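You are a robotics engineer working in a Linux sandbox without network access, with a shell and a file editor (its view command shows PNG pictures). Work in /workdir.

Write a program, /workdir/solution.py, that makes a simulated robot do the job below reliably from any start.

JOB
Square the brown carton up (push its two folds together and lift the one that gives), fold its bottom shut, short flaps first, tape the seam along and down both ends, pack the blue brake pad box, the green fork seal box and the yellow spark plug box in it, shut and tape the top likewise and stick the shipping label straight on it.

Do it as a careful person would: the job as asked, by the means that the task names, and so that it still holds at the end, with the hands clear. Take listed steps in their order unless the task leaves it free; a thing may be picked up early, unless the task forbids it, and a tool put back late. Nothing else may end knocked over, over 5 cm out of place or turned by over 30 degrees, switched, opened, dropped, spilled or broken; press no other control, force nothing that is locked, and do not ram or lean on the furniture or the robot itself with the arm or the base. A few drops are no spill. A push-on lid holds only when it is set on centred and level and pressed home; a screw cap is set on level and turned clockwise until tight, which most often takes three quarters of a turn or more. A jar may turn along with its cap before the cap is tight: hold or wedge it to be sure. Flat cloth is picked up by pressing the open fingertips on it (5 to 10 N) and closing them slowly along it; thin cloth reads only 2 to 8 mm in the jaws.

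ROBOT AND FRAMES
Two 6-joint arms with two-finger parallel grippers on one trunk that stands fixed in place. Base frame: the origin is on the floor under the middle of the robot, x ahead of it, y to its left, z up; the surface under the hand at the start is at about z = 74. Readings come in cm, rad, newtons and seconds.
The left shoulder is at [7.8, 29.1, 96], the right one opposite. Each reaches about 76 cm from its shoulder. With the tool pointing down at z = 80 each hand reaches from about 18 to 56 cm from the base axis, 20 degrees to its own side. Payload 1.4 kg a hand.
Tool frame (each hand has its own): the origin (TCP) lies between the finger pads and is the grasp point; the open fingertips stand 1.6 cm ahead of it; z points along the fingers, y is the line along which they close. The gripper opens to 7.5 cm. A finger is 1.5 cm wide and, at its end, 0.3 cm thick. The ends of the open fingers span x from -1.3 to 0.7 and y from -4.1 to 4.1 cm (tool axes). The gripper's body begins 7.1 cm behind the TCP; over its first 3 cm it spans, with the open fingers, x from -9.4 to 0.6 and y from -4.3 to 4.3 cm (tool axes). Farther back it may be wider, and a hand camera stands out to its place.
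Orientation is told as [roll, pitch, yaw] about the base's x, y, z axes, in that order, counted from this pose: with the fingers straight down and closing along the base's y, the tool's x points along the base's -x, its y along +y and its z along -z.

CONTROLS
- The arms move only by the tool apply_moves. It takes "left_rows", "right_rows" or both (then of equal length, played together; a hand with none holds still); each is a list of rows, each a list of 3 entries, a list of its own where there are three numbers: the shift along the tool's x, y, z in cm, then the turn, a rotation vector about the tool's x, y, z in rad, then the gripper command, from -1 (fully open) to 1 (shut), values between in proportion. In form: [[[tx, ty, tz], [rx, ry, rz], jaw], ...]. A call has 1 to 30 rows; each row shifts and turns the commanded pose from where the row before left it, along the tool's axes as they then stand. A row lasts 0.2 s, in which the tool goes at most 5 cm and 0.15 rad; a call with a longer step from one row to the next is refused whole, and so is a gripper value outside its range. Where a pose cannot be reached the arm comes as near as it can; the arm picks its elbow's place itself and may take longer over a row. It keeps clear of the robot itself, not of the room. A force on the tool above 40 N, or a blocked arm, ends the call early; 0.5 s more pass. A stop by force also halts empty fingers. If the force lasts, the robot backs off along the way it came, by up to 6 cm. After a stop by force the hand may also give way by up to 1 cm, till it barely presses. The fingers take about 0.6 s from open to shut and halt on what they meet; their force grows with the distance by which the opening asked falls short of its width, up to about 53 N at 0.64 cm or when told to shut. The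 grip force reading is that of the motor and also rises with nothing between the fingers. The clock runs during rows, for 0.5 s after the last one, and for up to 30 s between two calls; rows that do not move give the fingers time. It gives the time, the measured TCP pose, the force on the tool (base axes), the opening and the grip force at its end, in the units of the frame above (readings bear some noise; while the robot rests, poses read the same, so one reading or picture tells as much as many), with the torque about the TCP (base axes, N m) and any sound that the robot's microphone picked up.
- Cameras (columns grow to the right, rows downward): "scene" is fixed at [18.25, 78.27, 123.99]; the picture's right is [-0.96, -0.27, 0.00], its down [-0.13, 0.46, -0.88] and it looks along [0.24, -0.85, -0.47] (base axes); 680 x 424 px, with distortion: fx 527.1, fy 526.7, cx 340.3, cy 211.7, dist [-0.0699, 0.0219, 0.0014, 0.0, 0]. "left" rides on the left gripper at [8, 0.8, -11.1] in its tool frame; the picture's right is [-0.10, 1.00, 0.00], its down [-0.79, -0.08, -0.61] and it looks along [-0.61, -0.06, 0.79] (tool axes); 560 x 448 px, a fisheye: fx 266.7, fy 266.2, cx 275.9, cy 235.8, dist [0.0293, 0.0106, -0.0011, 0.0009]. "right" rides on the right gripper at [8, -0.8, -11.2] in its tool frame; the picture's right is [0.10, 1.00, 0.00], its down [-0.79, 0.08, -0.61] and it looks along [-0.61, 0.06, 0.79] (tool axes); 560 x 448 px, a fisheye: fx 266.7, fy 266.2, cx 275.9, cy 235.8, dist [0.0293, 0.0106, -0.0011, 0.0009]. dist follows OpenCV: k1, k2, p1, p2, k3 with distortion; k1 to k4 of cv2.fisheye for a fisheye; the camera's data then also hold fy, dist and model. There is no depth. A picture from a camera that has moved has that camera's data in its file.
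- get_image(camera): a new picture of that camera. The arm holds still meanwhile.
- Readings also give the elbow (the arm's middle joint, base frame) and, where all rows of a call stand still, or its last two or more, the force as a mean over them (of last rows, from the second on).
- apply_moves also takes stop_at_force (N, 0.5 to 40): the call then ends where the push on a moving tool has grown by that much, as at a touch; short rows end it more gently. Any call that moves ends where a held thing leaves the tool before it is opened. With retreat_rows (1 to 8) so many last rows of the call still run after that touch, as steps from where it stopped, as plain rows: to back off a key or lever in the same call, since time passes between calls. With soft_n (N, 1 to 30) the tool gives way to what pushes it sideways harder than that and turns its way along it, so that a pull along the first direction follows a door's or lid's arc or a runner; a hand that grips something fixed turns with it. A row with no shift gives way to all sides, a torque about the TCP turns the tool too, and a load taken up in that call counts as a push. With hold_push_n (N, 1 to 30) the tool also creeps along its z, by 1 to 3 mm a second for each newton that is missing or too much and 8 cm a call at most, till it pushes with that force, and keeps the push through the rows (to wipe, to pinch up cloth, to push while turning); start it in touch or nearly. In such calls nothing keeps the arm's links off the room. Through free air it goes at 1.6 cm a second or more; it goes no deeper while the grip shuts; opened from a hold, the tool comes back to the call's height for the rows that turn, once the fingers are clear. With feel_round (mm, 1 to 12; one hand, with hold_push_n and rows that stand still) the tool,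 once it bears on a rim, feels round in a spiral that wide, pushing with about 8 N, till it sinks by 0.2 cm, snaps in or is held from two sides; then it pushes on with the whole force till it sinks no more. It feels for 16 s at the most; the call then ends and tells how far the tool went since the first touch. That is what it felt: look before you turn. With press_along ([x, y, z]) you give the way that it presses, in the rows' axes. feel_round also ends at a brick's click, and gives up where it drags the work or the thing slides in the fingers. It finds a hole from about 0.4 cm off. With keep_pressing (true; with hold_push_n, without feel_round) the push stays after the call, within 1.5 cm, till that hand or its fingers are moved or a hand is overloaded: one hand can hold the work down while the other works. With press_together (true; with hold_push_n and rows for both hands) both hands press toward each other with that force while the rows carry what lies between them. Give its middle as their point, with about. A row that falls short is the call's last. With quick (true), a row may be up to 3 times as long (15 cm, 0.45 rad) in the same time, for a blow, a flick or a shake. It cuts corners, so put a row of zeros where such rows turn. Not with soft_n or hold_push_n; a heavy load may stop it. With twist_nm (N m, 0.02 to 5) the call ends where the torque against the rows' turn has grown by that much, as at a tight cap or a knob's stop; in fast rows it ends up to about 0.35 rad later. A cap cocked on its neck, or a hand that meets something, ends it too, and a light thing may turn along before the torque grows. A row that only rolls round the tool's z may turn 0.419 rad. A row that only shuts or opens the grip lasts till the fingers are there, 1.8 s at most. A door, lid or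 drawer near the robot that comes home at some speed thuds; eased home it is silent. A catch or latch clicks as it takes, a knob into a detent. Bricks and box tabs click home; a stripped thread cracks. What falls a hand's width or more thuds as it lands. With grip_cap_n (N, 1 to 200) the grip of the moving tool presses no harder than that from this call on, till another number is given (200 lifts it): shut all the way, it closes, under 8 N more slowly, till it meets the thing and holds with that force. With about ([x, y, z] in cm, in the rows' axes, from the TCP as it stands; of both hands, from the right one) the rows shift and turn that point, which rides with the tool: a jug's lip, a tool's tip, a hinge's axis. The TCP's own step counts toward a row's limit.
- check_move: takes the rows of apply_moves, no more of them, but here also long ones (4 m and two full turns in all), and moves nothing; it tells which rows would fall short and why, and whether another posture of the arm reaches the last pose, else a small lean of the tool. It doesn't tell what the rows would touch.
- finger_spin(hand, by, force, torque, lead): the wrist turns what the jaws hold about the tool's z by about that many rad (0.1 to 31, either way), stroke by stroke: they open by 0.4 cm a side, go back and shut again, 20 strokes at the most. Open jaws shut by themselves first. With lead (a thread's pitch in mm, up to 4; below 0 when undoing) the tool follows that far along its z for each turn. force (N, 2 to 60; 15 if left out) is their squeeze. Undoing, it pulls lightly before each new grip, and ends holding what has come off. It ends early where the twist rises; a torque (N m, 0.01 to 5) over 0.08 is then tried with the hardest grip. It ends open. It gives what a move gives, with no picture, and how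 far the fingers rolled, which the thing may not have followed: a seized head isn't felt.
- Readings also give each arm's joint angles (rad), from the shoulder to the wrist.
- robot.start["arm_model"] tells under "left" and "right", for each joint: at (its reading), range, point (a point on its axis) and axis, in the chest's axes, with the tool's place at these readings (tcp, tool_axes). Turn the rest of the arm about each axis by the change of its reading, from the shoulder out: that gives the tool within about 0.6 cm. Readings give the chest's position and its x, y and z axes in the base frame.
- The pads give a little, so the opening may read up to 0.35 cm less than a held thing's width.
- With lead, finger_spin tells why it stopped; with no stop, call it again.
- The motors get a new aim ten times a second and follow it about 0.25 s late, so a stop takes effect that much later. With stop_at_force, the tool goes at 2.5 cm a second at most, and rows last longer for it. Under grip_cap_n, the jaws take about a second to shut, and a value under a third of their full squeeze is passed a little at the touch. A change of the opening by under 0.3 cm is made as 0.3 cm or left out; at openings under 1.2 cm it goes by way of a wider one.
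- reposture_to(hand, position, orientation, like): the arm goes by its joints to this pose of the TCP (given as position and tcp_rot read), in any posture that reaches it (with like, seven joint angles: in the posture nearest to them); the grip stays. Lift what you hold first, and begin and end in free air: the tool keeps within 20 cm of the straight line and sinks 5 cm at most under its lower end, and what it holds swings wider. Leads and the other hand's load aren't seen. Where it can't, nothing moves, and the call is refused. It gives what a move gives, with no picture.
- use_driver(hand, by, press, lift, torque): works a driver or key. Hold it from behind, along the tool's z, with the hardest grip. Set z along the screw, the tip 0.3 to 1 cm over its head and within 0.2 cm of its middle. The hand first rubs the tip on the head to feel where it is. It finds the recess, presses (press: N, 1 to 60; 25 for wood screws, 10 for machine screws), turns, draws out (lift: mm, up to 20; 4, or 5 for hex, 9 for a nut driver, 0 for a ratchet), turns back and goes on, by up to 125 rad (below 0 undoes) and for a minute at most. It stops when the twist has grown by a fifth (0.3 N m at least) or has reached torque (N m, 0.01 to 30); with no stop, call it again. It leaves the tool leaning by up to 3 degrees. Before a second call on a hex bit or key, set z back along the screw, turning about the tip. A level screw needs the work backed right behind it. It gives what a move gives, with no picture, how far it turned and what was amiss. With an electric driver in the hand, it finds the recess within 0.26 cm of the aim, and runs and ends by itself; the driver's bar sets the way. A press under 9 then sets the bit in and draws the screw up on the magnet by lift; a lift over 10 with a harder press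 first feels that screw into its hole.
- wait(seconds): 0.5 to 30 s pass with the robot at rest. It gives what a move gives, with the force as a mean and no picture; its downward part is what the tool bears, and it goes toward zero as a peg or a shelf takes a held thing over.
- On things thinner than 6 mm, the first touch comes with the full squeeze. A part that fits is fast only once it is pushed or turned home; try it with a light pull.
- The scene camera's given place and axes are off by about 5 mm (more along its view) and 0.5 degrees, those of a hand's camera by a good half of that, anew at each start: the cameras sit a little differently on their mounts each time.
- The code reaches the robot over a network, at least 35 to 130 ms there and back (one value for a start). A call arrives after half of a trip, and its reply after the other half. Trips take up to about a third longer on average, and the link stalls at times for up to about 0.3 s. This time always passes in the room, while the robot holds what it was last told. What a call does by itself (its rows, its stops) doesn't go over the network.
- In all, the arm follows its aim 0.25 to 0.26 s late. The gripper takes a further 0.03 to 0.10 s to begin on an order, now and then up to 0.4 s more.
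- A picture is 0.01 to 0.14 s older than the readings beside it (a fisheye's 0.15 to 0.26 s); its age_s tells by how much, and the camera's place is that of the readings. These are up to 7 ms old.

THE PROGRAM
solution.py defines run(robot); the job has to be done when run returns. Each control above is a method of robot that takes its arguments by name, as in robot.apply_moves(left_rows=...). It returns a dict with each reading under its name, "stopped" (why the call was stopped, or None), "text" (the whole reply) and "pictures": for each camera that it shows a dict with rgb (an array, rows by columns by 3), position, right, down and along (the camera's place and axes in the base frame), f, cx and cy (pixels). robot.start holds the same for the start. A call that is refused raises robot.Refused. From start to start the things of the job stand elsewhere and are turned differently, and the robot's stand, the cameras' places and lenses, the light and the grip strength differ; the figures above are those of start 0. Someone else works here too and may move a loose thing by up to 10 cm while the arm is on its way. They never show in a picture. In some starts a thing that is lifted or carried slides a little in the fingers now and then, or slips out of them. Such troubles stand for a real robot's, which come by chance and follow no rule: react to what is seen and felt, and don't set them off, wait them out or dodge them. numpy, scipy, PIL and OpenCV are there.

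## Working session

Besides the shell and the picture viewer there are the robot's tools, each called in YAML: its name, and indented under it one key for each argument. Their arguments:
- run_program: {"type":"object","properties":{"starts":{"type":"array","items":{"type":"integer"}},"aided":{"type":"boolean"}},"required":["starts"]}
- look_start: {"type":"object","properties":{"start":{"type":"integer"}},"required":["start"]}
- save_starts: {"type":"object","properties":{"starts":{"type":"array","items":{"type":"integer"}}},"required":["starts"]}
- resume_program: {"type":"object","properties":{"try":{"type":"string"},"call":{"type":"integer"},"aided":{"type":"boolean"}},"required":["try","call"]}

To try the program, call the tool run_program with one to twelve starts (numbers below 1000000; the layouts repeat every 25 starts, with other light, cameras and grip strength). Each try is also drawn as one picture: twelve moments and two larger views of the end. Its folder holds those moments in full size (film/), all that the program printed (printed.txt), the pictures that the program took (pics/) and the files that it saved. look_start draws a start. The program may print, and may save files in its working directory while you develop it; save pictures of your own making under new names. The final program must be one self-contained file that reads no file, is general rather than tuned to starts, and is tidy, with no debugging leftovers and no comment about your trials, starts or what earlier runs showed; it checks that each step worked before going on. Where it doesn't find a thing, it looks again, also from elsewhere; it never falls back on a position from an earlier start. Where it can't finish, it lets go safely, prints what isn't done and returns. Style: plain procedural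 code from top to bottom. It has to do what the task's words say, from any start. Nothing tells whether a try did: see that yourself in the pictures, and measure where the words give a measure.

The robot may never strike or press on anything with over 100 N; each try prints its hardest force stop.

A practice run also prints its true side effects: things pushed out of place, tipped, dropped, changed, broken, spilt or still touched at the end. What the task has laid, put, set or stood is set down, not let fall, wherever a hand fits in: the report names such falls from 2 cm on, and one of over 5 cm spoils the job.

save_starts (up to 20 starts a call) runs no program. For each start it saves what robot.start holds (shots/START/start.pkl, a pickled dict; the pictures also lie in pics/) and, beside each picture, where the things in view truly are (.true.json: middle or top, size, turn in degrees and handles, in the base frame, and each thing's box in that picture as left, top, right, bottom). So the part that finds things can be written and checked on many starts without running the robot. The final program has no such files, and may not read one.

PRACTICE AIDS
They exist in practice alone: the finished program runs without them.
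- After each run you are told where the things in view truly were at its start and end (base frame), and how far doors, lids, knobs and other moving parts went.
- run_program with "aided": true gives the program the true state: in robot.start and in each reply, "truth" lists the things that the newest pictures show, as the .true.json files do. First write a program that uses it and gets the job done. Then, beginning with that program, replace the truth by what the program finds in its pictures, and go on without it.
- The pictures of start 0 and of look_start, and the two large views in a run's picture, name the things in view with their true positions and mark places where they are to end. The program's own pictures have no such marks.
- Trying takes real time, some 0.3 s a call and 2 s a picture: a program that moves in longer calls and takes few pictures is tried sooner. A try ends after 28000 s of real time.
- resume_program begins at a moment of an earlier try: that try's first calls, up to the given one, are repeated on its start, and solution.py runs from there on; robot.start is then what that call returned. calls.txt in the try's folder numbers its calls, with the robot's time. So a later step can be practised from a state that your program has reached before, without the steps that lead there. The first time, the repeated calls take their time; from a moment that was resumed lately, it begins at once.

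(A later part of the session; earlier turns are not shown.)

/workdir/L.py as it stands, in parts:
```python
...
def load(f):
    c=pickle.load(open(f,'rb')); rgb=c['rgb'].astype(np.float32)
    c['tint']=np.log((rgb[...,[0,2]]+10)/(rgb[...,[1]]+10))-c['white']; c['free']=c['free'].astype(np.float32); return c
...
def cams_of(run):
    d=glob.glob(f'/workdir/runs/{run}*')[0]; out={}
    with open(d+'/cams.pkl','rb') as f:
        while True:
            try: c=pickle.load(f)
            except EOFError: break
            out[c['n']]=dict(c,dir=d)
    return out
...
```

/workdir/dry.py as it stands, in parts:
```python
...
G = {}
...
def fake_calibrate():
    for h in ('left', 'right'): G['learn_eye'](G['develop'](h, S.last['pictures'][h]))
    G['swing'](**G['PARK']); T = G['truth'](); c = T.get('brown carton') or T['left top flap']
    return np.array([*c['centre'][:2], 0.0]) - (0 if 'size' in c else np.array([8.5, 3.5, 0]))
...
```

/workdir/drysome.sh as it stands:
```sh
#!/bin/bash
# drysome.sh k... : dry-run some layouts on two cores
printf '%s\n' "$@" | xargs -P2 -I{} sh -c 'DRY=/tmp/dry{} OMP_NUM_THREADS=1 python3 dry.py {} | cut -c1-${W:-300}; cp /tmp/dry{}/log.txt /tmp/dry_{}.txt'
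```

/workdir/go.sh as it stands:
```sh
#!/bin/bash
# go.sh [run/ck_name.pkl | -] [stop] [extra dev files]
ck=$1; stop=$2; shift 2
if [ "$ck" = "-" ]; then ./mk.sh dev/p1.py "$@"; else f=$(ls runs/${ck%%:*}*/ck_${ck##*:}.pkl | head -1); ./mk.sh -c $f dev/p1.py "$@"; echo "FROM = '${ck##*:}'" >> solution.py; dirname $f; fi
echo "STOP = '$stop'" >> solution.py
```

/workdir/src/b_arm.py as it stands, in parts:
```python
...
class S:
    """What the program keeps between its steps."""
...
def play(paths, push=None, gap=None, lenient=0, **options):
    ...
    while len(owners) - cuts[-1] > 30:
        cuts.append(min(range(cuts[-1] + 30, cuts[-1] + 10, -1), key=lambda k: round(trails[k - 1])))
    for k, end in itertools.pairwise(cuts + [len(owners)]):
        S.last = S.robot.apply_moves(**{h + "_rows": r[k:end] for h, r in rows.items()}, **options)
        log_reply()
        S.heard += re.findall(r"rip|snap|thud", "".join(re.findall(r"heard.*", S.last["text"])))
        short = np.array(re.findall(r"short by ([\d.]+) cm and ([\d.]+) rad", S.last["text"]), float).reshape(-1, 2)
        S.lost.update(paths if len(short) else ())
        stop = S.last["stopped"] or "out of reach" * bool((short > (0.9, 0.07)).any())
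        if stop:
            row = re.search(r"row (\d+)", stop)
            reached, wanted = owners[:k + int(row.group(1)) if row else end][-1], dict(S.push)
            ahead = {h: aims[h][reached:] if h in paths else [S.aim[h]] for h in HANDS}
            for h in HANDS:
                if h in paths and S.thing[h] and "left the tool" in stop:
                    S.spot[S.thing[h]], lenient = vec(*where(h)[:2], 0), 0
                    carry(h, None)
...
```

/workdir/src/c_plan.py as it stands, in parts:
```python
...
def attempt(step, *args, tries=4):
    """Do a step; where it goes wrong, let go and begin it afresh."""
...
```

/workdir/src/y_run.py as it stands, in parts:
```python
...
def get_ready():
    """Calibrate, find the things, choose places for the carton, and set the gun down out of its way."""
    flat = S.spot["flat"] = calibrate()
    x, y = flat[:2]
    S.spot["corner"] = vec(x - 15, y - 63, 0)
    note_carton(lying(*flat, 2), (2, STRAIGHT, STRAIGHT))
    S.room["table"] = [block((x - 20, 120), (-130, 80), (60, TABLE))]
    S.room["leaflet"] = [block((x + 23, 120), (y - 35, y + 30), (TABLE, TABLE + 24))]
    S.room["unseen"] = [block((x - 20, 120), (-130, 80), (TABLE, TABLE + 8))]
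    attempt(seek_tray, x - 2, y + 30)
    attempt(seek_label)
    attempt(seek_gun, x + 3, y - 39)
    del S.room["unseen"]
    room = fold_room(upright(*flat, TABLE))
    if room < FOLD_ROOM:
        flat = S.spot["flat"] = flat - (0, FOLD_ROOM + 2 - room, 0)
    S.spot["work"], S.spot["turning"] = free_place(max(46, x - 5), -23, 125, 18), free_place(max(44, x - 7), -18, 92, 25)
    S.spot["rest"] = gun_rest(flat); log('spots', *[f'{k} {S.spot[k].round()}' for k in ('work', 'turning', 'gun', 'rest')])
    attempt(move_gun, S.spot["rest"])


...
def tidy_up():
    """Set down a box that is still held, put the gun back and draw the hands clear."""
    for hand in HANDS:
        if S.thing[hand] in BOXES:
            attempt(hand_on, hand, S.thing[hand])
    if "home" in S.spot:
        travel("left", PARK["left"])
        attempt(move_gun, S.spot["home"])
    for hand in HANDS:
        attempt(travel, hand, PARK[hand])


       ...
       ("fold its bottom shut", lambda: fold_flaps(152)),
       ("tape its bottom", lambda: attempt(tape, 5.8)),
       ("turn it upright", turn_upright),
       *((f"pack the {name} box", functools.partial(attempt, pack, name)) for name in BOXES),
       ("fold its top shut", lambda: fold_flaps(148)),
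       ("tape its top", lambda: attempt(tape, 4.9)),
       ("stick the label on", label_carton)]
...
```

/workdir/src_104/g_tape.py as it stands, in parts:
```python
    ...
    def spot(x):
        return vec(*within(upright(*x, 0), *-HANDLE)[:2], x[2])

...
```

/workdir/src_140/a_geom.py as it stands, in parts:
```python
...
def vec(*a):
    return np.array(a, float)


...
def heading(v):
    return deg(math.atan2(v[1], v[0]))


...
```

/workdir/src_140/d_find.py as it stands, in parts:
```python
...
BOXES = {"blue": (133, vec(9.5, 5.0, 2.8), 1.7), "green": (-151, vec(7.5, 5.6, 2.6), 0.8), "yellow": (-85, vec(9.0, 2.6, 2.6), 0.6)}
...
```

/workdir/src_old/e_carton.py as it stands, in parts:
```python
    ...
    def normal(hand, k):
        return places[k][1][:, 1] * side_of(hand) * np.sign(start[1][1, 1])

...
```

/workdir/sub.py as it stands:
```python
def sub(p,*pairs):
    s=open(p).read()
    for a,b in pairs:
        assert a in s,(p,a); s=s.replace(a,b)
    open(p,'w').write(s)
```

```bash
cd /workdir; cat > /tmp/e.py <<'E'
from sub import sub
sub('src/b_arm.py',
('''bool((short > (0.9, 0.07)).any())''','''bool((short > (2.0 if lenient else 0.9, 0.07)).any())'''))
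sub('src/y_run.py',
('''functools.partial(attempt, pack, name))''','''functools.partial(attempt, pack, name, tries=9))'''),
('''attempt(tape, 5.8))''','''attempt(tape, 5.8, tries=6))'''),
('''attempt(tape, 4.9))''','''attempt(tape, 4.9, tries=6))'''),
('''    attempt(move_gun, S.spot["rest"])''','''    attempt(move_gun, S.spot["rest"], tries=6)'''),
('''attempt(move_gun, S.spot["home"])''','''attempt(move_gun, S.spot["home"], tries=6)'''))
E
PYTHONPATH=. python3 /tmp/e.py; cat dry.py
```

```text
"""dry.py [start]: run solution.py on an ideal kinematic stand-in, to catch typos and reach errors"""
import re, time, sys, pickle, json, runpy, os, base64, numpy as np, traceback
from scipy.spatial.transform import Rotation
DIR = os.environ.get('DRY', '/tmp/dry'); os.makedirs(DIR, exist_ok=True)
G = {}
exec(compile(open('/workdir/solution.py').read(), '/workdir/solution.py', 'exec'), G)
class Robot:
    class Refused(Exception): pass
    def __init__(s, k):
        s.start = pickle.load(open(f'/workdir/shots/{k % 25}/start.pkl', 'rb'))
        T = {}
        for c in ('scene', 'left', 'right'):
            for t in json.load(open(f'/workdir/shots/{k % 25}/pics/000_{c}.true.json'))['things']: T[t['name']] = t
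        s.start['truth'] = list(T.values())
        s.r = {k: v for k, v in s.start.items() if k != 'pictures'}
        s.P = {h: G['reading'](h, s.r) for h in ('left', 'right')}
        s.P0 = dict(s.P)
        if 'CHECKPOINT' in G:
            s.P = dict(pickle.loads(base64.b64decode(G['CHECKPOINT']))[1]['cmd'])
            for h in s.P: s.put(h); s.start.update(s.r)
        s.n = 0
    def put(s, h):
        p, R = s.P[h]
        s.r[h + '_position'], s.r[h + '_tcp_rot'] = p, Rotation.from_matrix(R @ G['DOWN']).as_euler('xyz')
    def apply_moves(s, left_rows=None, right_rows=None, **k):
        s.n += 1
        for h, rows in (('left', left_rows), ('right', right_rows)):
            if rows is None: continue
            assert 1 <= len(rows) <= 30
            p, R = s.P[h]
            for t, w, j in rows:
                assert np.linalg.norm(t) <= 5 and np.linalg.norm(w) <= 0.15 and -1 <= j <= 1, (t, w, j)
                p, R = p + R @ np.array(t), R @ Rotation.from_rotvec(w).as_matrix()
            s.P[h] = p, R; s.put(h)
            if not (j > 0.999 and S.thing.get(h)): s.r[h + '_finger_gap'] = (1 - j) * 3.75
        s.r['time'] += 0.5 + 0.2 * len(left_rows or right_rows)
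        s.r['text'] = ''
        return dict(s.r)
    def reposture_to(s, hand, position, orientation, like):
        s.P[hand] = np.array(position), Rotation.from_euler('xyz', orientation).as_matrix() @ G['DOWN']; s.put(hand); return dict(s.r)
    def wait(s, seconds): return dict(s.r)
    def get_image(s, camera):
        return dict(pictures={camera: s.start['pictures'][camera]})
S = G['S']; vec = G['vec']
def fake_calibrate():
    for h in ('left', 'right'): G['learn_eye'](G['develop'](h, S.last['pictures'][h]))
    G['swing'](**G['PARK']); T = G['truth'](); c = T.get('brown carton') or T['left top flap']
    return np.array([*c['centre'][:2], 0.0]) - (0 if 'size' in c else np.array([8.5, 3.5, 0]))
G['calibrate'] = fake_calibrate
def named(n): return [t for k, t in G['truth']().items() if k.startswith(n)][0]
def f_box(cams, n, *a, **k): return S.spot[n] if n in S.spot else vec(*named(n)['centre'][:2], named(n)['yaw'] % 180)
def f_tray(*a): y = named('yellow'); return vec(*y['centre'][:2], 74.7), G['rot'](G['EZ'], y['yaw'] + 89), vec(12, 8, 0.7)
def f_gun(cams, z): return S.spot['gun'] if 'gun' in S.spot else vec(S.place[0][0] + 17, S.place[0][1] + 7.5 - 44, -8), 1
G.update(find_box=f_box, find_tray=f_tray, find_gun=f_gun, find_label=lambda *a: vec(*named('shipping')['centre'][:2], named('shipping')['yaw'] + 90),
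         find_carton=lambda cams, place, shape, *a: (place, shape, 1.0), refine=lambda cams, f, b, x, *a, **k: (x, 1.0), keep=lambda *a: 0, hued=lambda *a: 0,
         look=lambda n: None, th=lambda *a: 0, shut=lambda h, f, a, b: G['stay'](h, gap={h: 0}) or S.last.update({h + '_finger_gap': (a + b) / 2}) or S.robot.r.r.update({h + '_finger_gap': (a + b) / 2}) or True)
if os.path.exists('/workdir/dry_more.py'): exec(open('/workdir/dry_more.py').read())
_pose = G['pose']
G['pose'] = lambda h: G['S'].aim.get(h) or _pose(h)
os.chdir(DIR)
for k in (sys.argv[1:] or ['0']):
    if os.path.exists('log.txt'): os.remove('log.txt')
    r = Robot(int(k)); [d.clear() for d in (S.aim, S.room, S.spot)]; t0 = time.time()
    try:
        G['run'](r); print(k, 'ok', r.n, 'cpu %.0f' % (time.time() - t0), [l.strip() for l in open('log.txt') if l.startswith('TROUBLE') or l.startswith('decide') and float(l.split()[-1]) < 0.45 or l.startswith('plan') and float(re.search(r' (-?[.\d]+) ', l).group(1)) < 0.45])
    except Exception as e:
        tb = traceback.extract_tb(e.__traceback__)
        print(k, 'FAIL', repr(e), [t.name + ':%d' % t.lineno for t in tb[2:]], flush=True)
        os.system('grep -B2 -m1 -e REACH -e TROUBLE log.txt | cut -c1-150')
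```

```bash
cd /workdir; python3 - <<'E'
import json,glob,re
for s in range(25):
    T={}
    for f in glob.glob(f'shots/{s}/pics/*.true.json'):
        d=json.load(open(f))
        for t in (d if isinstance(d,list) else d.get('things',d.get('truth',[]))): T[t['name']]=t
    g=lambda k:(T[k].get('centre'),T[k].get('yaw')) if k in T else None
    c=g('brown carton') or ((T['brown carton left wall']['centre'][0],T['brown carton left wall']['centre'][1]-3.5),-90)
    def rel(k):
        v=g(k); return '-' if v is None else '%5.1f %5.1f %4.0f'%(v[0][0]-c[0][0],v[0][1]-c[0][1],v[1])
    print(s,'%5.1f %5.1f %4.0f'%(c[0][0],c[0][1],c[1]),'| tray',rel('orange spares tray'),'| feeder',rel('label feeder'),'| gun',rel('red tape gun'))
E
```

```text
0  43.0  -7.0  -90 | tray  -4.2  28.5  -80 | feeder  14.3  28.7  -84 | gun -
1  48.0 -12.0  -90 | tray - | feeder - | gun -
2  52.4 -21.5  -89 | tray  -5.8  25.8  -81 | feeder - | gun -
3  53.0 -15.5  -90 | tray  -4.4  30.1   94 | feeder - | gun -
4  53.0 -22.0  -90 | tray  -6.2  33.4  177 | feeder - | gun -
5  43.0 -22.0  -90 | tray  -5.6  25.3  -95 | feeder  13.6  19.5 -100 | gun -
6  53.0 -27.0  -90 | tray - | feeder - | gun -
7  53.0 -17.0  -90 | tray  -6.6  36.1  -84 | feeder - | gun -
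8  47.2 -21.6  -90 | tray  -6.3  30.5  101 | feeder  12.5  28.8  -79 | gun -
9  48.0 -12.0  -90 | tray  -5.9  27.5  -87 | feeder - | gun -
10  47.6 -22.4  -90 | tray  -6.9  27.6  -87 | feeder - | gun -
11  43.0 -22.0  -90 | tray - | feeder - | gun -
12  48.0  -7.0  -90 | tray - | feeder - | gun -
13  48.0 -17.0  -90 | tray - | feeder - | gun -
14  52.3 -20.9  -93 | tray  -2.3  34.5  -97 | feeder - | gun -
15  53.0 -12.0  -90 | tray  -7.1  29.0  -98 | feeder  11.7  22.3 -109 | gun -
16  47.7 -10.6  -92 | tray - | feeder - | gun -
17  48.0 -27.0  -90 | tray  -5.4  38.2 -180 | feeder - | gun -
18  48.0  -7.0  -90 | tray  -7.1  29.2  -90 | feeder - | gun -
19  47.2 -20.9  -91 | tray - | feeder - | gun -
20  48.0 -12.0  -90 | tray  -7.5  35.3   92 | feeder - | gun -
21  52.8 -16.2  -89 | tray - | feeder - | gun -
22  48.0 -17.0  -90 | tray  -6.0  33.2  114 | feeder - | gun -
23  48.0  -7.0  -90 | tray  -4.5  30.7   80 | feeder - | gun -
24  43.0 -12.0  -90 | tray  -8.2  25.7  -86 | feeder  13.6  29.7  -62 | gun -
```

```bash
cd /workdir; cat dry_more.py | cut -c1-260; cat > /tmp/lay.py <<'E'
exec(open('L.py').read())
seen={}
for f in sorted(glob.glob('runs/1[0-4]*/ck_ready.pkl')):
    s=int(f.split('start')[1].split('/')[0])
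    if f[5:8]!='142' or s%25 not in seen: seen[s%25]=f
out={}
for k,f in sorted(seen.items()):
    n,st,extra=pickle.load(open(f,'rb'))
    sp=st['spot']; t=st['room']['tray'][0]; c=sp['flat']
    boxes={}
    for cam in cams_of(f.split('/')[1]).values():
        for nme,v in cam['truth'].items():
            if nme.split()[0] in BOXES and nme.split()[0] not in boxes: boxes[nme.split()[0]]=vec(*v['centre'][:2],v['yaw'])
        if len(boxes)==3: break
    out[k]=dict(flat=c,tray=vec(*t[0][:2],heading(t[1][:,0])),label=sp['label'],gun=sp['home'],boxes=boxes)
    r=lambda v:(v-vec(*c[:2],0)).round().astype(int)
    print(k,c.round().astype(int),'tray',r(out[k]['tray']),'label',r(sp['label']),'gun',r(sp['home']),len(boxes))
pickle.dump(out,open('/tmp/layouts.pkl','wb'))
E
python3 /tmp/lay.py
```

```text
def f_box2(cam, n, *a, **k): return (S.spot[n] if n in S.spot else vec(*named(n)['centre'][:2], named(n)['yaw'] % 180)), G['BOXES'][n][1]
_roll = G['roll']
def f_roll(*a, **k): _roll(*a, **k); return 3
_move = G['move']
def f_move(*a, **k): _move(*a, **k); S.heard.append('snap')
def f_sight(): G['watch']('right', G['corners'](*G['carried'](G['shifted'](G['label_place'](), 6 * G['EZ']), G['SHEET'])), 4, 16); return np.zeros(3)
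def f_packed(n):
    for b, t in ((1, 0), (7, -60)): G['watch']('right', G['corners']((*G['world']((-2 * G['EZ'], np.eye(3))), vec(6.5, 10, 0))), b, 30, t)
    return S.spot[n][2] == 0
G.update(find_box=f_box2, roll=f_roll, move=f_move, check_grip=lambda: 0, is_packed=f_packed, sight_label=f_sight, check_label=lambda: 0, lab=lambda *a: 0)
G['find_swing'] = lambda *a: -15
0 [42 -7  0] tray [-4 29 10] label [12 28  6] gun [ 13 -51 -13] 3
1 [ 48 -12   0] tray [-3 30 81] label [12 25  0] gun [ 17 -51 -20] 3
2 [ 52 -22   1] tray [-6 26  9] label [11 19  3] gun [ 17 -40  -6] 3
3 [ 53 -15   0] tray [-4 30  3] label [ 11  26 -16] gun [ 15 -43  18] 3
4 [ 53 -21   0] tray [-6 33 88] label [11 19  3] gun [ 19 -48  -7] 3
5 [ 43 -22   0] tray [-5 25 85] label [ 11  20 -10] gun [ 12 -49   0] 3
6 [ 53 -27  -1] tray [-6 29 74] label [11 23 -2] gun [ 15 -41   0] 3
7 [ 53 -17   0] tray [-7 36  6] label [ 10  23 -17] gun [ 17 -40   7] 3
8 [ 47 -22   0] tray [-6 30 11] label [10 28 11] gun [ 16 -40  -6] 3
9 [ 47 -12   0] tray [-6 27  3] label [10 29 -3] gun [ 19 -38  -3] 3
10 [ 46 -22   0] tray [-7 28  3] label [11 24 15] gun [ 20 -38  -2] 3
11 [ 43 -22   0] tray [-7 27  6] label [ 10  25 -22] gun [ 15 -37  14] 3
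12 [47 -7  0] tray [-6 28 90] label [ 7 28 -1] gun [ 12 -47 -21] 3
13 [ 47 -17   0] tray [-5 29 87] label [10 27 -2] gun [ 18 -44  18] 3
14 [ 52 -20  -3] tray [-2 34 83] label [12 29  4] gun [ 14 -45 -14] 3
15 [ 53 -12   0] tray [-7 29 82] label [  9  23 -19] gun [ 17 -43   9] 3
16 [ 48 -10  -2] tray [-8 27  0] label [12 26  0] gun [ 15 -44  18] 3
17 [ 48 -27   0] tray [-5 38 90] label [10 20  0] gun [ 18 -52 -12] 3
18 [48 -7  0] tray [-7 29 90] label [ 10  21 -13] gun [ 17 -51 -16] 3
19 [ 47 -21  -1] tray [-4 33  7] label [11 22 12] gun [ 15 -40   3] 3
20 [ 47 -12   0] tray [-7 35 90] label [ 8 22 -2] gun [ 18 -45  10] 3
21 [ 53 -15   1] tray [-6 31  4] label [12 24  0] gun [ 18 -47   6] 3
22 [ 48 -18  -1] tray [-6 34 24] label [12 30 -1] gun [ 17 -40   5] 3
23 [49 -7  0] tray [-5 31 80] label [11 24  3] gun [ 19 -44  20] 3
24 [ 43 -11   1] tray [-8 26  5] label [11 29 29] gun [ 17 -43   4] 3
```

```bash
cd /workdir; cat >> dry_more.py <<'E'
if int(sys.argv[1]) >= 1000:
    LAY = pickle.load(open('/workdir/layouts.pkl', 'rb')); rg = np.random.default_rng(int(sys.argv[1]))
    j = LAY[rg.integers(25)]
    flat = vec(rg.choice([43, 48, 53]) + rg.uniform(-1, 0.3), rg.choice([-7, -12, -17, -22, -27]) + rg.uniform(-0.5, 1), rg.normal() * 1.2)
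    d = vec(*(flat - j['flat'])[:2], 0) + (rg.uniform(-1, 1), rg.uniform(-0.3, 2), 0)
    tray, label = j['tray'] + d, j['label'] + d + (rg.uniform(0, 1), rg.uniform(-1, 1), rg.uniform(-8, 8))
    boxes = {n: vec(*(b + d)[:2], b[2] % 180) for n, b in j['boxes'].items()}
    gun = vec(flat[0] + rg.uniform(12, 20), flat[1] - rg.uniform(38, 52), rg.uniform(-22, 22))
    print(sys.argv[1], 'flat', flat.round(), 'tray', tray.round(), 'label', label.round(), 'gun', gun.round(), end=' ')
    def mix_calibrate():
        fake_calibrate(); return flat.copy()
    G.update(calibrate=mix_calibrate, find_box=lambda cam, n, *a, **k: (S.spot.get(n, boxes[n]).copy(), G['BOXES'][n][1]),
             find_tray=lambda *a: (vec(*tray[:2], 74.7), G['rot'](G['EZ'], tray[2]), j['half']),
             find_gun=lambda *a: (S.spot.get('gun', gun), 1), find_label=lambda *a: label.copy())
E
sed -i "s/out\[k\]=dict(flat=c,/out[k]=dict(half=t[2],flat=c,/; s#/tmp/layouts.pkl#/workdir/layouts.pkl#" /tmp/lay.py; python3 /tmp/lay.py >/dev/null; ./go.sh - home; cp solution.py /tmp/sol_mix.py; sed -i "s#open('/workdir/solution.py').read()#open(os.environ.get('SOL', '/workdir/solution.py')).read()#" dry.py
(SOL=/tmp/sol_mix.py W=600 nohup ./drysome.sh $(seq 1000 1023) > /tmp/mix1.txt 2>&1 &) ; python3 final.py; cp solution.py /tmp/clean.py; grep -n "^# -----" /tmp/clean.py; sed -n 1,60p /tmp/clean.py
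```

```text
undefined []
unused ['heard', 'cmd', 'lost', 'thing', 'lag', 'aim', 'trim']
twice []
S {'last': 12, 'grip': 21, 'up': 14, 'heard': 6, 'cal': 19, 'robot': 6, 'aim': 24, 'push': 18, 'white': 4, 'eye': 2, 'place': 38, 'shape': 43, 'room': 34, 'spot': 52, 'thing': 17, 'lag': 8, 'trim': 7, 'cmd': 6, 'held': 5, 'load': 5, 'gap': 5, 'size': 6, 'lost': 4}
semicolons []
2495 lines; longest [152, 152, 153, 154, 159, 159, 159, 160, 160, 162, 162, 165] over 140: 29
28:# ---------------------------------------------------------------- geometry
140:# ---------------------------------------------------------------- the arms
304:# ---------------------------------------------------------------- moving
464:# ---------------------------------------------------------------- planning
683:# ---------------------------------------------------------------- seeing
931:# ---------------------------------------------------------------- the carton
965:# ---------------------------------------------------------------- calibration
1055:# ---------------------------------------------------------------- finding the gun, the boxes and the label
1159:# ---------------------------------------------------------------- finding the carton
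1272:# ---------------------------------------------------------------- squaring the carton and turning it over
1583:# ---------------------------------------------------------------- folding the flaps
1763:# ---------------------------------------------------------------- the tape gun
2009:# ---------------------------------------------------------------- taping
2134:# ---------------------------------------------------------------- packing
2313:# ---------------------------------------------------------------- the label
2425:# ---------------------------------------------------------------- the job
"""Square up a carton, fold and tape its bottom, pack three boxes in it, fold and tape its top, and label it.

The arms are soft and their readings are off, so the program first calibrates arms and cameras on the flat carton, and aims each joint
past its friction and load. Things are found by fitting block models to the pictures. Each step chooses its hand poses by a search
for room, checks its result by sight, touch or sound, and begins afresh where it has gone wrong. JOB, at the end, lists the steps.
"""
import contextlib
import functools
import itertools
import math
import re

import cv2
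import numpy as np
from scipy.spatial.distance import cdist
from scipy.spatial.transform import Rotation

HANDS = ("left", "right")
EX, EY, EZ = np.eye(3)
DOWN = np.diag([-1.0, 1.0, -1.0])
rad, deg, norm = math.radians, math.degrees, np.linalg.norm


class Trouble(Exception):
    """A step cannot be done."""


# ---------------------------------------------------------------- geometry
# Lengths are in cm, angles in degrees (joints: radians). A pose is (point, axes);
# a block is (middle, axes, half sizes).

def vec(*a):
    return np.array(a, float)


def unit(v):
    return np.asarray(v, float) / norm(v, axis=-1, keepdims=True)


def sin(degrees):
    return math.sin(rad(degrees))


def cos(degrees):
    return math.cos(rad(degrees))


def turn(w):
    """Rotation by a rotation vector in degrees."""
    return cv2.Rodrigues(np.radians(np.asarray(w, float)))[0]


def rot(axis, degrees):
    return turn(unit(axis) * degrees)


def turn_of(R):
    return np.degrees(Rotation.from_matrix(R).as_rotvec())
```

```bash
cd /workdir; sed -n 683,1054p /tmp/clean.py
```

```text
# ---------------------------------------------------------------- seeing

TABLE = 74.0
CARD = vec(0.19, -0.29)     # the carton's colour: logs of red and of blue over green, beside the bench's
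RED, ORANGE = -2, -38       # hues: the directions of such colours


def project(cam, points):
    c = (np.atleast_2d(points) - cam["position"]) @ cam["axes"]
    k = cam["dist"]
    if cam["fisheye"]:
        r = np.hypot(c[:, 0], c[:, 1]) + 1e-9
        t = np.arctan2(r, c[:, 2])
        g = np.minimum(t * (1 + k[0] * t**2 + k[1] * t**4 + k[2] * t**6 + k[3] * t**8), 4) / r
        x, y = c[:, 0] * g, c[:, 1] * g
    else:
        a, b = (c[:, :2] / np.maximum(c[:, 2:], 1.0)).T
        r2 = np.minimum(a * a + b * b, 1.5)
        g = 1 + k[0] * r2 + k[1] * r2**2 + k[4] * r2**3
        x, y = a * g + 2 * k[2] * a * b + k[3] * (r2 + 2 * a * a), b * g + k[2] * (r2 + 2 * b * b) + 2 * k[3] * a * b
    return np.column_stack([cam["f"] * x + cam["cx"], cam["fy"] * y + cam["cy"]])


def rays(cam, px):
    px = np.atleast_2d(np.asarray(px, float))
    x, y = (px[:, 0] - cam["cx"]) / cam["f"], (px[:, 1] - cam["cy"]) / cam["fy"]
    k = cam["dist"]
    if cam["fisheye"]:
        t = r = np.hypot(x, y) + 1e-9
        for _ in range(8):
            t = r / (1 + k[0] * t**2 + k[1] * t**4 + k[2] * t**6 + k[3] * t**8)
        c = np.column_stack([np.sin(t) * x / r, np.sin(t) * y / r, np.cos(t)])
    else:
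        a, b = x, y
        for _ in range(8):
            r2 = a * a + b * b
            g = 1 + k[0] * r2 + k[1] * r2**2 + k[4] * r2**3
            a, b = (x - 2 * k[2] * a * b - k[3] * (r2 + 2 * a * a)) / g, (y - k[2] * (r2 + 2 * b * b) - 2 * k[3] * a * b) / g
        c = unit(np.column_stack([a, b, np.ones_like(a)]))
    return c @ cam["axes"].T


def sample(image, px):
    """The image's values at pixels (any shape by 2); 0 outside it."""
    flat = np.asarray(px, np.float32).reshape(-1, 2)
    rows = np.resize(flat, (len(flat) // 1000 + 1, 1000, 2))
    return cv2.remap(image, rows, None, cv2.INTER_LINEAR).reshape(-1, *image.shape[2:])[:len(flat)].reshape(px.shape[:-1] + image.shape[2:])


def placed(cam, cal, goal=None):
    """The picture with its camera where a calibration puts it (or where it would be with the tool at goal)."""
    p, R = goal or (calibrated(cam["name"], cam["joints"], cal) if cam["name"] in HANDS else (np.zeros(3), np.eye(3)))
    return dict(cam, position=p + R @ (cam["mount"][0] + cal[12:15]), axes=R @ turn(cal[15:18]) @ cam["mount"][1])


def bench_tint(tints):
    """The commonest of a wide view's tints that is not the carton's beside another."""
    grid = np.float32(list(itertools.product(np.arange(-0.6, 0.6, 0.03), repeat=2)))
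    count = lambda middles: np.exp(-cdist(middles, tints[::len(tints) // 3000 + 1], "sqeuclidean") / 0.01).sum(1)
    return grid[np.argmax(count(grid) - count(grid - CARD))]


def develop(name, picture):
    """A picture with its camera's true place, its colours beside the bench's, and where the robot does not hide the room."""
    axes = Rotation.from_matrix(np.column_stack([picture[k] for k in ("right", "down", "along")])).as_matrix()
    p, R = reading(name) if name in HANDS else (np.zeros(3), np.eye(3))
    cam = dict(picture, name=name, fisheye=picture.get("model") == "fisheye", mount=(R.T @ (picture["position"] - p), R.T @ axes),
               joints=joints(name) if name in HANDS else None)
    cam = placed(cam, S.cal[name])
    rgb = picture["rgb"].astype(np.float32)
    free = np.ones(rgb.shape[:2], np.uint8)
    for hand in HANDS:
        own = hand == name
        parts = hand_parts(pose(hand), opening(hand))
        load = [pose(hand)[0] + S.held[hand][::len(S.held[hand]) // 60 + 1] @ pose(hand)[1].T] if S.thing[hand] and not own else []
        for part in parts[:4] if own else parts + arm_parts(hand) + load:
            dense = (part[:, None] + (part[None] - part[:, None]) * np.linspace(0, 0.5, 4)[:, None, None, None]).reshape(-1, 3)
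            dense = dense[unit(dense - cam["position"]) @ cam["axes"][:, 2] > 0.1]
            if len(dense):
                cv2.fillConvexPoly(free, cv2.convexHull(project(cam, dense).clip(-3000, 3000).astype(np.int32)), 0)
    if cam["fisheye"]:
        v, u = np.indices(free.shape)
        free[np.hypot(u - cam["cx"], v - cam["cy"]) > 1.13 * cam["f"]] = 0
    cam["free"] = cv2.erode(free, np.ones((5, 5), np.uint8), borderValue=0).astype(np.float32)
    tint = np.log((rgb[..., [0, 2]] + 10) / (rgb[..., [1]] + 10))
    light = tint[(rgb[..., 1] > 110) & (rgb.max(2) < 252) & (free > 0)]
    if name not in S.white:
        S.white[name] = bench_tint(light)
    grey = light[norm(light - S.white[name], axis=1) < 0.14]
    cam["tint"] = tint - (np.median(grey, axis=0) if len(grey) > 2000 else S.white[name])
    cam["tint"][rgb[..., 1:].min(2) > 248] = 0
    return cam


def learn_eye(cam):
    """Note how far inside the part of the picture that the hand leaves free each pixel lies."""
    inside = np.pad(cam["free"], 1).astype(np.uint8)
    room = cv2.distanceTransform(inside, cv2.DIST_L2, 3) - cv2.distanceTransform(1 - inside, cv2.DIST_L2, 3)
    S.eye[cam["name"]] = {k: v for k, v in cam.items() if k not in ("rgb", "tint", "free")} | {"room": room[1:-1, 1:-1]}


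def look(name):
    return develop(name, S.robot.get_image(camera=name)["pictures"][name])


def vantage(hand, points, back, high, turned=0.0):
    """A free pose from which the hand's camera sees the points: about this far back from them toward the shoulder,
    or turned from that way, and this high over them."""
    eye, middle = S.eye[hand], np.mean(points, axis=0)
    blocks, beside = surroundings(), mate(hand)
    yaw = heading(middle - (6, 30 * side_of(hand), 0)) + turned
    pose_at = lambda x: at(middle + rot(EZ, yaw) @ x[3:], tool(*x[:3]), eye["mount"][0])

    def judge(x):
        cam = placed(eye, S.cal[hand], pose_at(x))
        yield 4 * np.mean(np.clip(sample(eye["room"], project(cam, points)) / 15, 0, 1)) - 3
        yield 4 * ease(hand, pose_at(x), blocks, OPEN, beside) - 4.6

    return pose_at(choose(judge, (yaw, deg(math.atan2(back, high)) - 15, 0, -back, 0, high), (25, 15, 35, 4, 4, 3), 300, 0.3)[0])


def watch(hand, points, *how):
    """Go to a vantage and take a picture."""
    travel(hand, vantage(hand, points, *how), OPEN)
    stay(hand, n=1)
    return look(hand)


def likeness(cam, colour):
    """1 where the picture has this colour, falling to 0 at the bench's grey and as far off in any other way."""
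    d = cam["tint"] - np.float32(colour)
    way = unit(colour).astype(np.float32)
    return np.clip(1 - np.hypot(d @ way, 1.5 * (d @ (way[::-1] * np.float32((1, -1))))) / norm(colour), 0, 0.8).astype(np.float32) / 0.8


def hued(cam, hue, width=22):
    """1 where the picture has a strong colour of this hue."""
    a, b = cam["tint"][..., 0], cam["tint"][..., 1]
    off = np.abs(wrap(np.degrees(np.arctan2(b, a)) - hue))
    return (np.clip((width - off) / 10 + 0.5, 0, 1) * np.clip((np.hypot(a, b) - 0.15) / 0.25, 0, 1)).astype(np.float32)


def edge_samples(blocks, step):
    """Points on the blocks' edges: block number, place in half sizes, and the axis that the edge runs along."""
    out = []
    for k, (_, _, s) in enumerate(blocks):
        for i in np.flatnonzero(s > 0.6):
            for t in np.linspace(-1, 1, int(2 * s[i] / step) + 3)[1:-1]:
                out += [(k, *np.roll((t, a, b), i), i) for a in (-1, 1) for b in (-1, 1)]
    out = np.array(out)
    return out[:, 0].astype(int), out[:, 1:4], out[:, 4].astype(int)


def edge_points(blocks, samples):
    k, u, i = samples
    c, A, s = (np.array(part) for part in zip(*blocks))
    return c[k] + np.einsum("nij,nj->ni", A[k], u * s[k]), A[k, :, i]


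def outline(cam, blocks, points, tangents, hiding=()):
    """Which edge points lie on the blocks' visible outline, with their pixels and outward normals."""
    px = project(cam, points)
    n = unit((project(cam, points + 0.05 * tangents) - px)[:, ::-1] * (1, -1) + 1e-9)
    toward = points - cam["position"]
    i = np.flatnonzero((sample(cam["free"], px) > 0.9) & (unit(toward) @ cam["axes"][:, 2] > 0.2)
                       & (depth(cam["position"], unit(toward), hiding) > norm(toward, axis=1)))
    hit = [np.isfinite(depth(cam["position"], rays(cam, px[i] + k * n[i]), blocks)) for k in (-2.5, -0.08, 0.08, 2.5)]
    way = 1 * (hit[0] & hit[1] & ~hit[2] & ~hit[3]) - 1 * (~hit[0] & ~hit[1] & hit[2] & hit[3])
    i, way = i[way != 0], way[way != 0]
    return i, px[i], n[i] * way[:, None]


def find_steps(cam, field, px, n, reach):
    """How far along the normals the field falls most, and by how much."""
    s = np.arange(-reach - 3, reach + 3.01, 0.5)
    spots = px[:, None] + s[None, :, None] * n[:, None]
    along = (n[:, ::-1] * (1, -1))[:, None]
    profile = sum(sample(field, spots + k * along) for k in (-1, 0, 1)) / 3
    fall = cv2.filter2D(profile, -1, np.float32([[1, 2, 3, 3, 2, 0, -2, -3, -3, -2, -1]]) / 11) * (sample(cam["free"], spots) > 0.9)
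    fall, s = fall[:, 5:-5], s[5:-5]
    k = (fall * (1 - 0.3 * (s / reach) ** 2))[:, 1:-1].argmax(1) + 1
    a, b, c = (fall[np.arange(len(k)), k + d] for d in (-1, 0, 1))
    return s[k] + 0.5 * np.clip((c - a) / (2 * np.maximum(2 * b - a - c, 1e-6)), -1, 1), b


def fit(build, x, prior, spread, fields, reaches=(12, 12, 7, 4, 3, 3), step=1.2, hiding=()):
    """Fit build(x) = (blocks, pictures) to the outlines in the fields. Gives x, and each picture's share of outline met."""
    x, spread = np.array(x, float), np.asarray(spread, float)
    samples = edge_samples(build(x)[0], step)
    for reach in reaches:
        blocks, cams = build(x)
        points, tangents = edge_points(blocks, samples)
        found, shares = [], []
        for cam, field in zip(cams, fields):
            i, px, n = outline(cam, blocks, points, tangents, hiding)
            off, height = find_steps(cam, field, px, n, reach) if len(i) else (np.zeros(0), np.zeros(0))
            good = height > 0.25
            found.append((i[good], px[good], n[good], off[good]))
            shares.append(np.sum(good & (np.abs(off) < 1.6)) / max(len(i), 12))
        slopes = []
        for d in np.diag(spread * 1e-3):
            blocks, cams = build(x + d)
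            points = edge_points(blocks, samples)[0]
            slopes.append(np.concatenate([((project(cam, points[i]) - px) * n).sum(1) for cam, (i, px, n, _) in zip(cams, found)]) / 1e-3)
        J, off = np.array(slopes).T, np.concatenate([f[3] for f in found])
        dx, scale = np.zeros(len(x)), max(0.8, reach / 3)
        for _ in range(4):
            w = 1 / (1 + ((off - J @ dx) / scale) ** 2) ** 2 / scale**2
            dx = np.linalg.solve(J.T @ (w[:, None] * J) + np.eye(len(x)), J.T @ (w * off) + (prior - x) / spread)
        x = x + dx * spread
    return x, np.array(shares)


def plan_view(cams, fields, z, box=(15, 85, -85, 50), cell=0.5):
    """The fields seen from above on a level plane: the grid's x and y, their mean and where anything was seen."""
    X, Y = np.meshgrid(np.arange(*box[:2], cell), np.arange(*box[2:], cell), indexing="ij")
    points = np.column_stack([X.ravel(), Y.ravel(), np.full(X.size, z)])
    total, seen = np.zeros(X.size), np.zeros(X.size)
    for cam, field in zip(cams, fields):
        px = project(cam, points)
        w = sample(cam["free"], px) * (unit(points - cam["position"]) @ cam["axes"][:, 2] > 0.2)
        total, seen = total + w * sample(field, px), seen + w
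    return X, Y, (total / np.maximum(seen, 1e-3)).reshape(X.shape), seen.reshape(X.shape) > 0.5


def rectangle(a, b, size, rim):
    """1 inside a rectangle, -1 in a rim round it and 0 beyond."""
    out = np.maximum(np.abs(a) - size[0] / 2, np.abs(b) - size[1] / 2)
    return 1.0 * (out < 0) - 1.0 * ((out > 0) & (out < rim))


def best_match(views, pattern, radius, yaws):
    """x, y and heading at which plan views are most like a pattern, and the score (1: perfect).
    pattern(a, b) tells for each view where its field should be full (1) and empty (-1)."""
    X, Y = views[0][:2]
    cell, evidence = X[1, 0] - X[0, 0], [np.float32(np.where(seen, 2 * value - 1, 0)) for _, _, value, seen in views]
    r = int(radius / cell) + 1
    u, v = np.mgrid[-r:r + 1, -r:r + 1] * cell
    best = (-np.inf,)
    for yaw in yaws:
        kernels = pattern(u * cos(yaw) + v * sin(yaw), v * cos(yaw) - u * sin(yaw))
        scores = [cv2.filter2D(e, -1, np.float32(k / np.abs(k).sum()), borderType=cv2.BORDER_CONSTANT) for e, k in zip(evidence, kernels)]
        score = (np.min(scores, axis=0) + np.mean(scores, axis=0)) / 2
        k = np.unravel_index(score.argmax(), score.shape)
        best = max(best, (score[k], X[k], Y[k], yaw))
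    return vec(*best[1:]), best[0]


# ---------------------------------------------------------------- the carton

LONG, WIDE, BOARD, FLAP = 22.0, 15.0, 0.35, 7.5


def panels(place, square, bottom=(0, 0, 0, 0), top=(0, 0, 0, 0)):
    """Blocks of the front, left, back and right wall, each followed by its bottom and its top flap.
    The carton's x runs from its bottom to its top, its y along the front wall, its z toward the back wall."""
    lean = WIDE * vec(0, -cos(square), sin(square))
    a, b = (LONG * EY - lean) / 2, (-LONG * EY - lean) / 2
    ring, out = [b, a, a + lean, b + lean, b], []
    for i in range(4):
        along = unit(ring[i + 1] - ring[i])
        inward = vec(0, -along[2], along[1])
        middle = (ring[i] + ring[i + 1] - BOARD * inward) / 2
        half, hinge = (WIDE / 2, 4.7) if i % 2 else (LONG / 2, 5.1)
        out.append((middle, np.column_stack([EX, along, inward]), vec(hinge, half, BOARD / 2)))
        for end, angle in ((-1, bottom[i]), (1, top[i])):
            u, n = end * EX * cos(angle) + inward * sin(angle), end * inward * cos(angle) - EX * sin(angle)
            out.append((middle + end * hinge * EX + u * FLAP / 2, np.column_stack([u, along, n]), vec(FLAP / 2, half - 0.3, BOARD / 2)))
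    return [(place[0] + place[1] @ c, place[1] @ A, s) for c, A, s in out]


def resting(place, shape):
    """The pose lowered or raised onto the bench."""
    return shifted(place, EZ * (TABLE - min(c[2] - np.abs(A[2]) @ s for c, A, s in panels(place, *shape))))


def lying(x, y, yaw, square):
    """The carton's pose when it lies on its front wall, whose middle is at x, y."""
    R = rot(EZ, yaw)
    return vec(x, y, TABLE + BOARD) + R @ vec(0, -cos(square), sin(square)) * WIDE / 2, R


# ---------------------------------------------------------------- calibration

ARM_SPREAD = np.r_[[0.8] * 3, [0.3] * 3, [2.5] * 6, [0.25] * 3, [0.35] * 3]


def spot_flat_carton(cams):
    """x, y and heading of the flat carton's front wall, roughly."""
    view = plan_view(cams, [likeness(cam, CARD) for cam in cams], TABLE + 0.8)
    (x, y, yaw), score = best_match([view], lambda a, b: [rectangle(a, b, (25, 37), 2)], 25, range(-40, 41, 4))
    return vec(x - 7.5 * sin(yaw), y + 7.5 * cos(yaw), yaw) if score > 0.3 else None


def survey_poses(hand, cam, flat, count):
    """Tool poses, as unlike each other as can be, from which the hand's camera sees the whole flat carton."""
    rng = np.random.default_rng(0)
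    middle, R = lying(*flat, 2)
    rim = middle + np.array([(a * 12.6, b * 18.5, 0) for a in (-1, 0, 1) for b in (-1, -0.5, 0, 0.5, 1) if max(abs(a), abs(b)) == 1]) @ R.T
    options = []
    for _ in range(2500):
        goal = (vec(rng.uniform(26, middle[0] + 10), middle[1] + rng.uniform(-22, 22), rng.uniform(89, 103)),
                tool(rng.uniform(-60, 45) if hand == "left" else rng.uniform(-45, 60), rng.uniform(-10, 50), rng.uniform(-70, 70), rng.uniform(-40, 40)))
        q, margin = solve(hand, goal)
        if margin > 0.2 and q[2] < 2.4 and sample(cam["free"], project(placed(cam, S.cal[hand], goal), rim)).mean() > 0.8:
            options.append((q * (2, 2, 2, 1, 1, 0.6), goal))
    if len(options) < count:
        raise Trouble("the carton cannot be seen from within reach")
    chosen = [0]
    while len(chosen) < count:
        chosen.append(int(np.argmax([min(norm(q - options[k][0]) for k in chosen) for q, _ in options])))
    order, q = [], solve(hand, S.aim[hand])[0] * (2, 2, 2, 1, 1, 0.6)
    while chosen:
        k = min(chosen, key=lambda k: norm(options[k][0] - q))
        chosen.remove(k)
        q = options[k][0]
        order.append(options[k][1])
    return order


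def fit_cameras(cams, flat):
    """Fit the carton's place and the errors of the cameras and of the arms that bear them. Gives the place and the shares met."""
    names = sorted({cam["name"] for cam in cams})
    fields = [likeness(cam, CARD) for cam in cams]
    free = {name: np.arange(12 * (name == "scene"), 18) for name in names}
    ends = np.cumsum([3] + [len(free[name]) for name in names])

    def cal(x, name):
        full, k = np.zeros(18), names.index(name)
        full[free[name]] = x[ends[k]:ends[k + 1]]
        return full

    def build(x):
        return panels(lying(*x[:3], 2), 2), [placed(cam, cal(x, cam["name"])) for cam in cams]

    prior = np.concatenate([flat] + [np.zeros(6) if name == "scene" else np.r_[0, 0, 0, 0, -1.0, np.zeros(13)] for name in names])
    spread = np.concatenate([(5, 5, 5)] + [np.full(6, 0.55) if name == "scene" else ARM_SPREAD for name in names])
    x = np.concatenate([flat] + [S.cal[name][free[name]] for name in names])
    x, shares = fit(build, x, prior, spread, fields, (40, 40, 25, 15, 8, 5, 3, 3), step=1.5)
    return x[:3], {name: cal(x, name) for name in names}, shares


def calibrate():
    """Learn where the hands truly are from views of the flat carton. Gives the carton's place."""
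    first = [develop(name, S.last["pictures"][name]) for name in HANDS]
    for cam in first:
        learn_eye(cam)
    flat = spot_flat_carton(first + [develop("scene", S.last["pictures"]["scene"])])
    for attempt in range(3):
        swing(**PARK)
        if flat is None or attempt:
            flat = spot_flat_carton([look(name) for name in S.cal])
        if flat is None:
            continue
        cams = [look("scene")]
        for hand, cam in zip(HANDS, first):
            for goal in survey_poses(hand, cam, flat, 10):
                swing(**{hand: goal})
                stay(hand)
                cams.append(look(hand))
            swing(**{hand: PARK[hand]})
        flat, cal, shares = fit_cameras(cams, flat)
        if np.sum(shares[1:] < 0.6) <= 1:
            for name in cal:
                q = solve(name, S.aim[name])[0] if name in HANDS else None
                S.cal[name] = cal[name]
                if name in HANDS:
                    S.aim[name] = calibrated(name, q, cal[name])
            return flat
    raise Trouble("the flat carton was not found")
```

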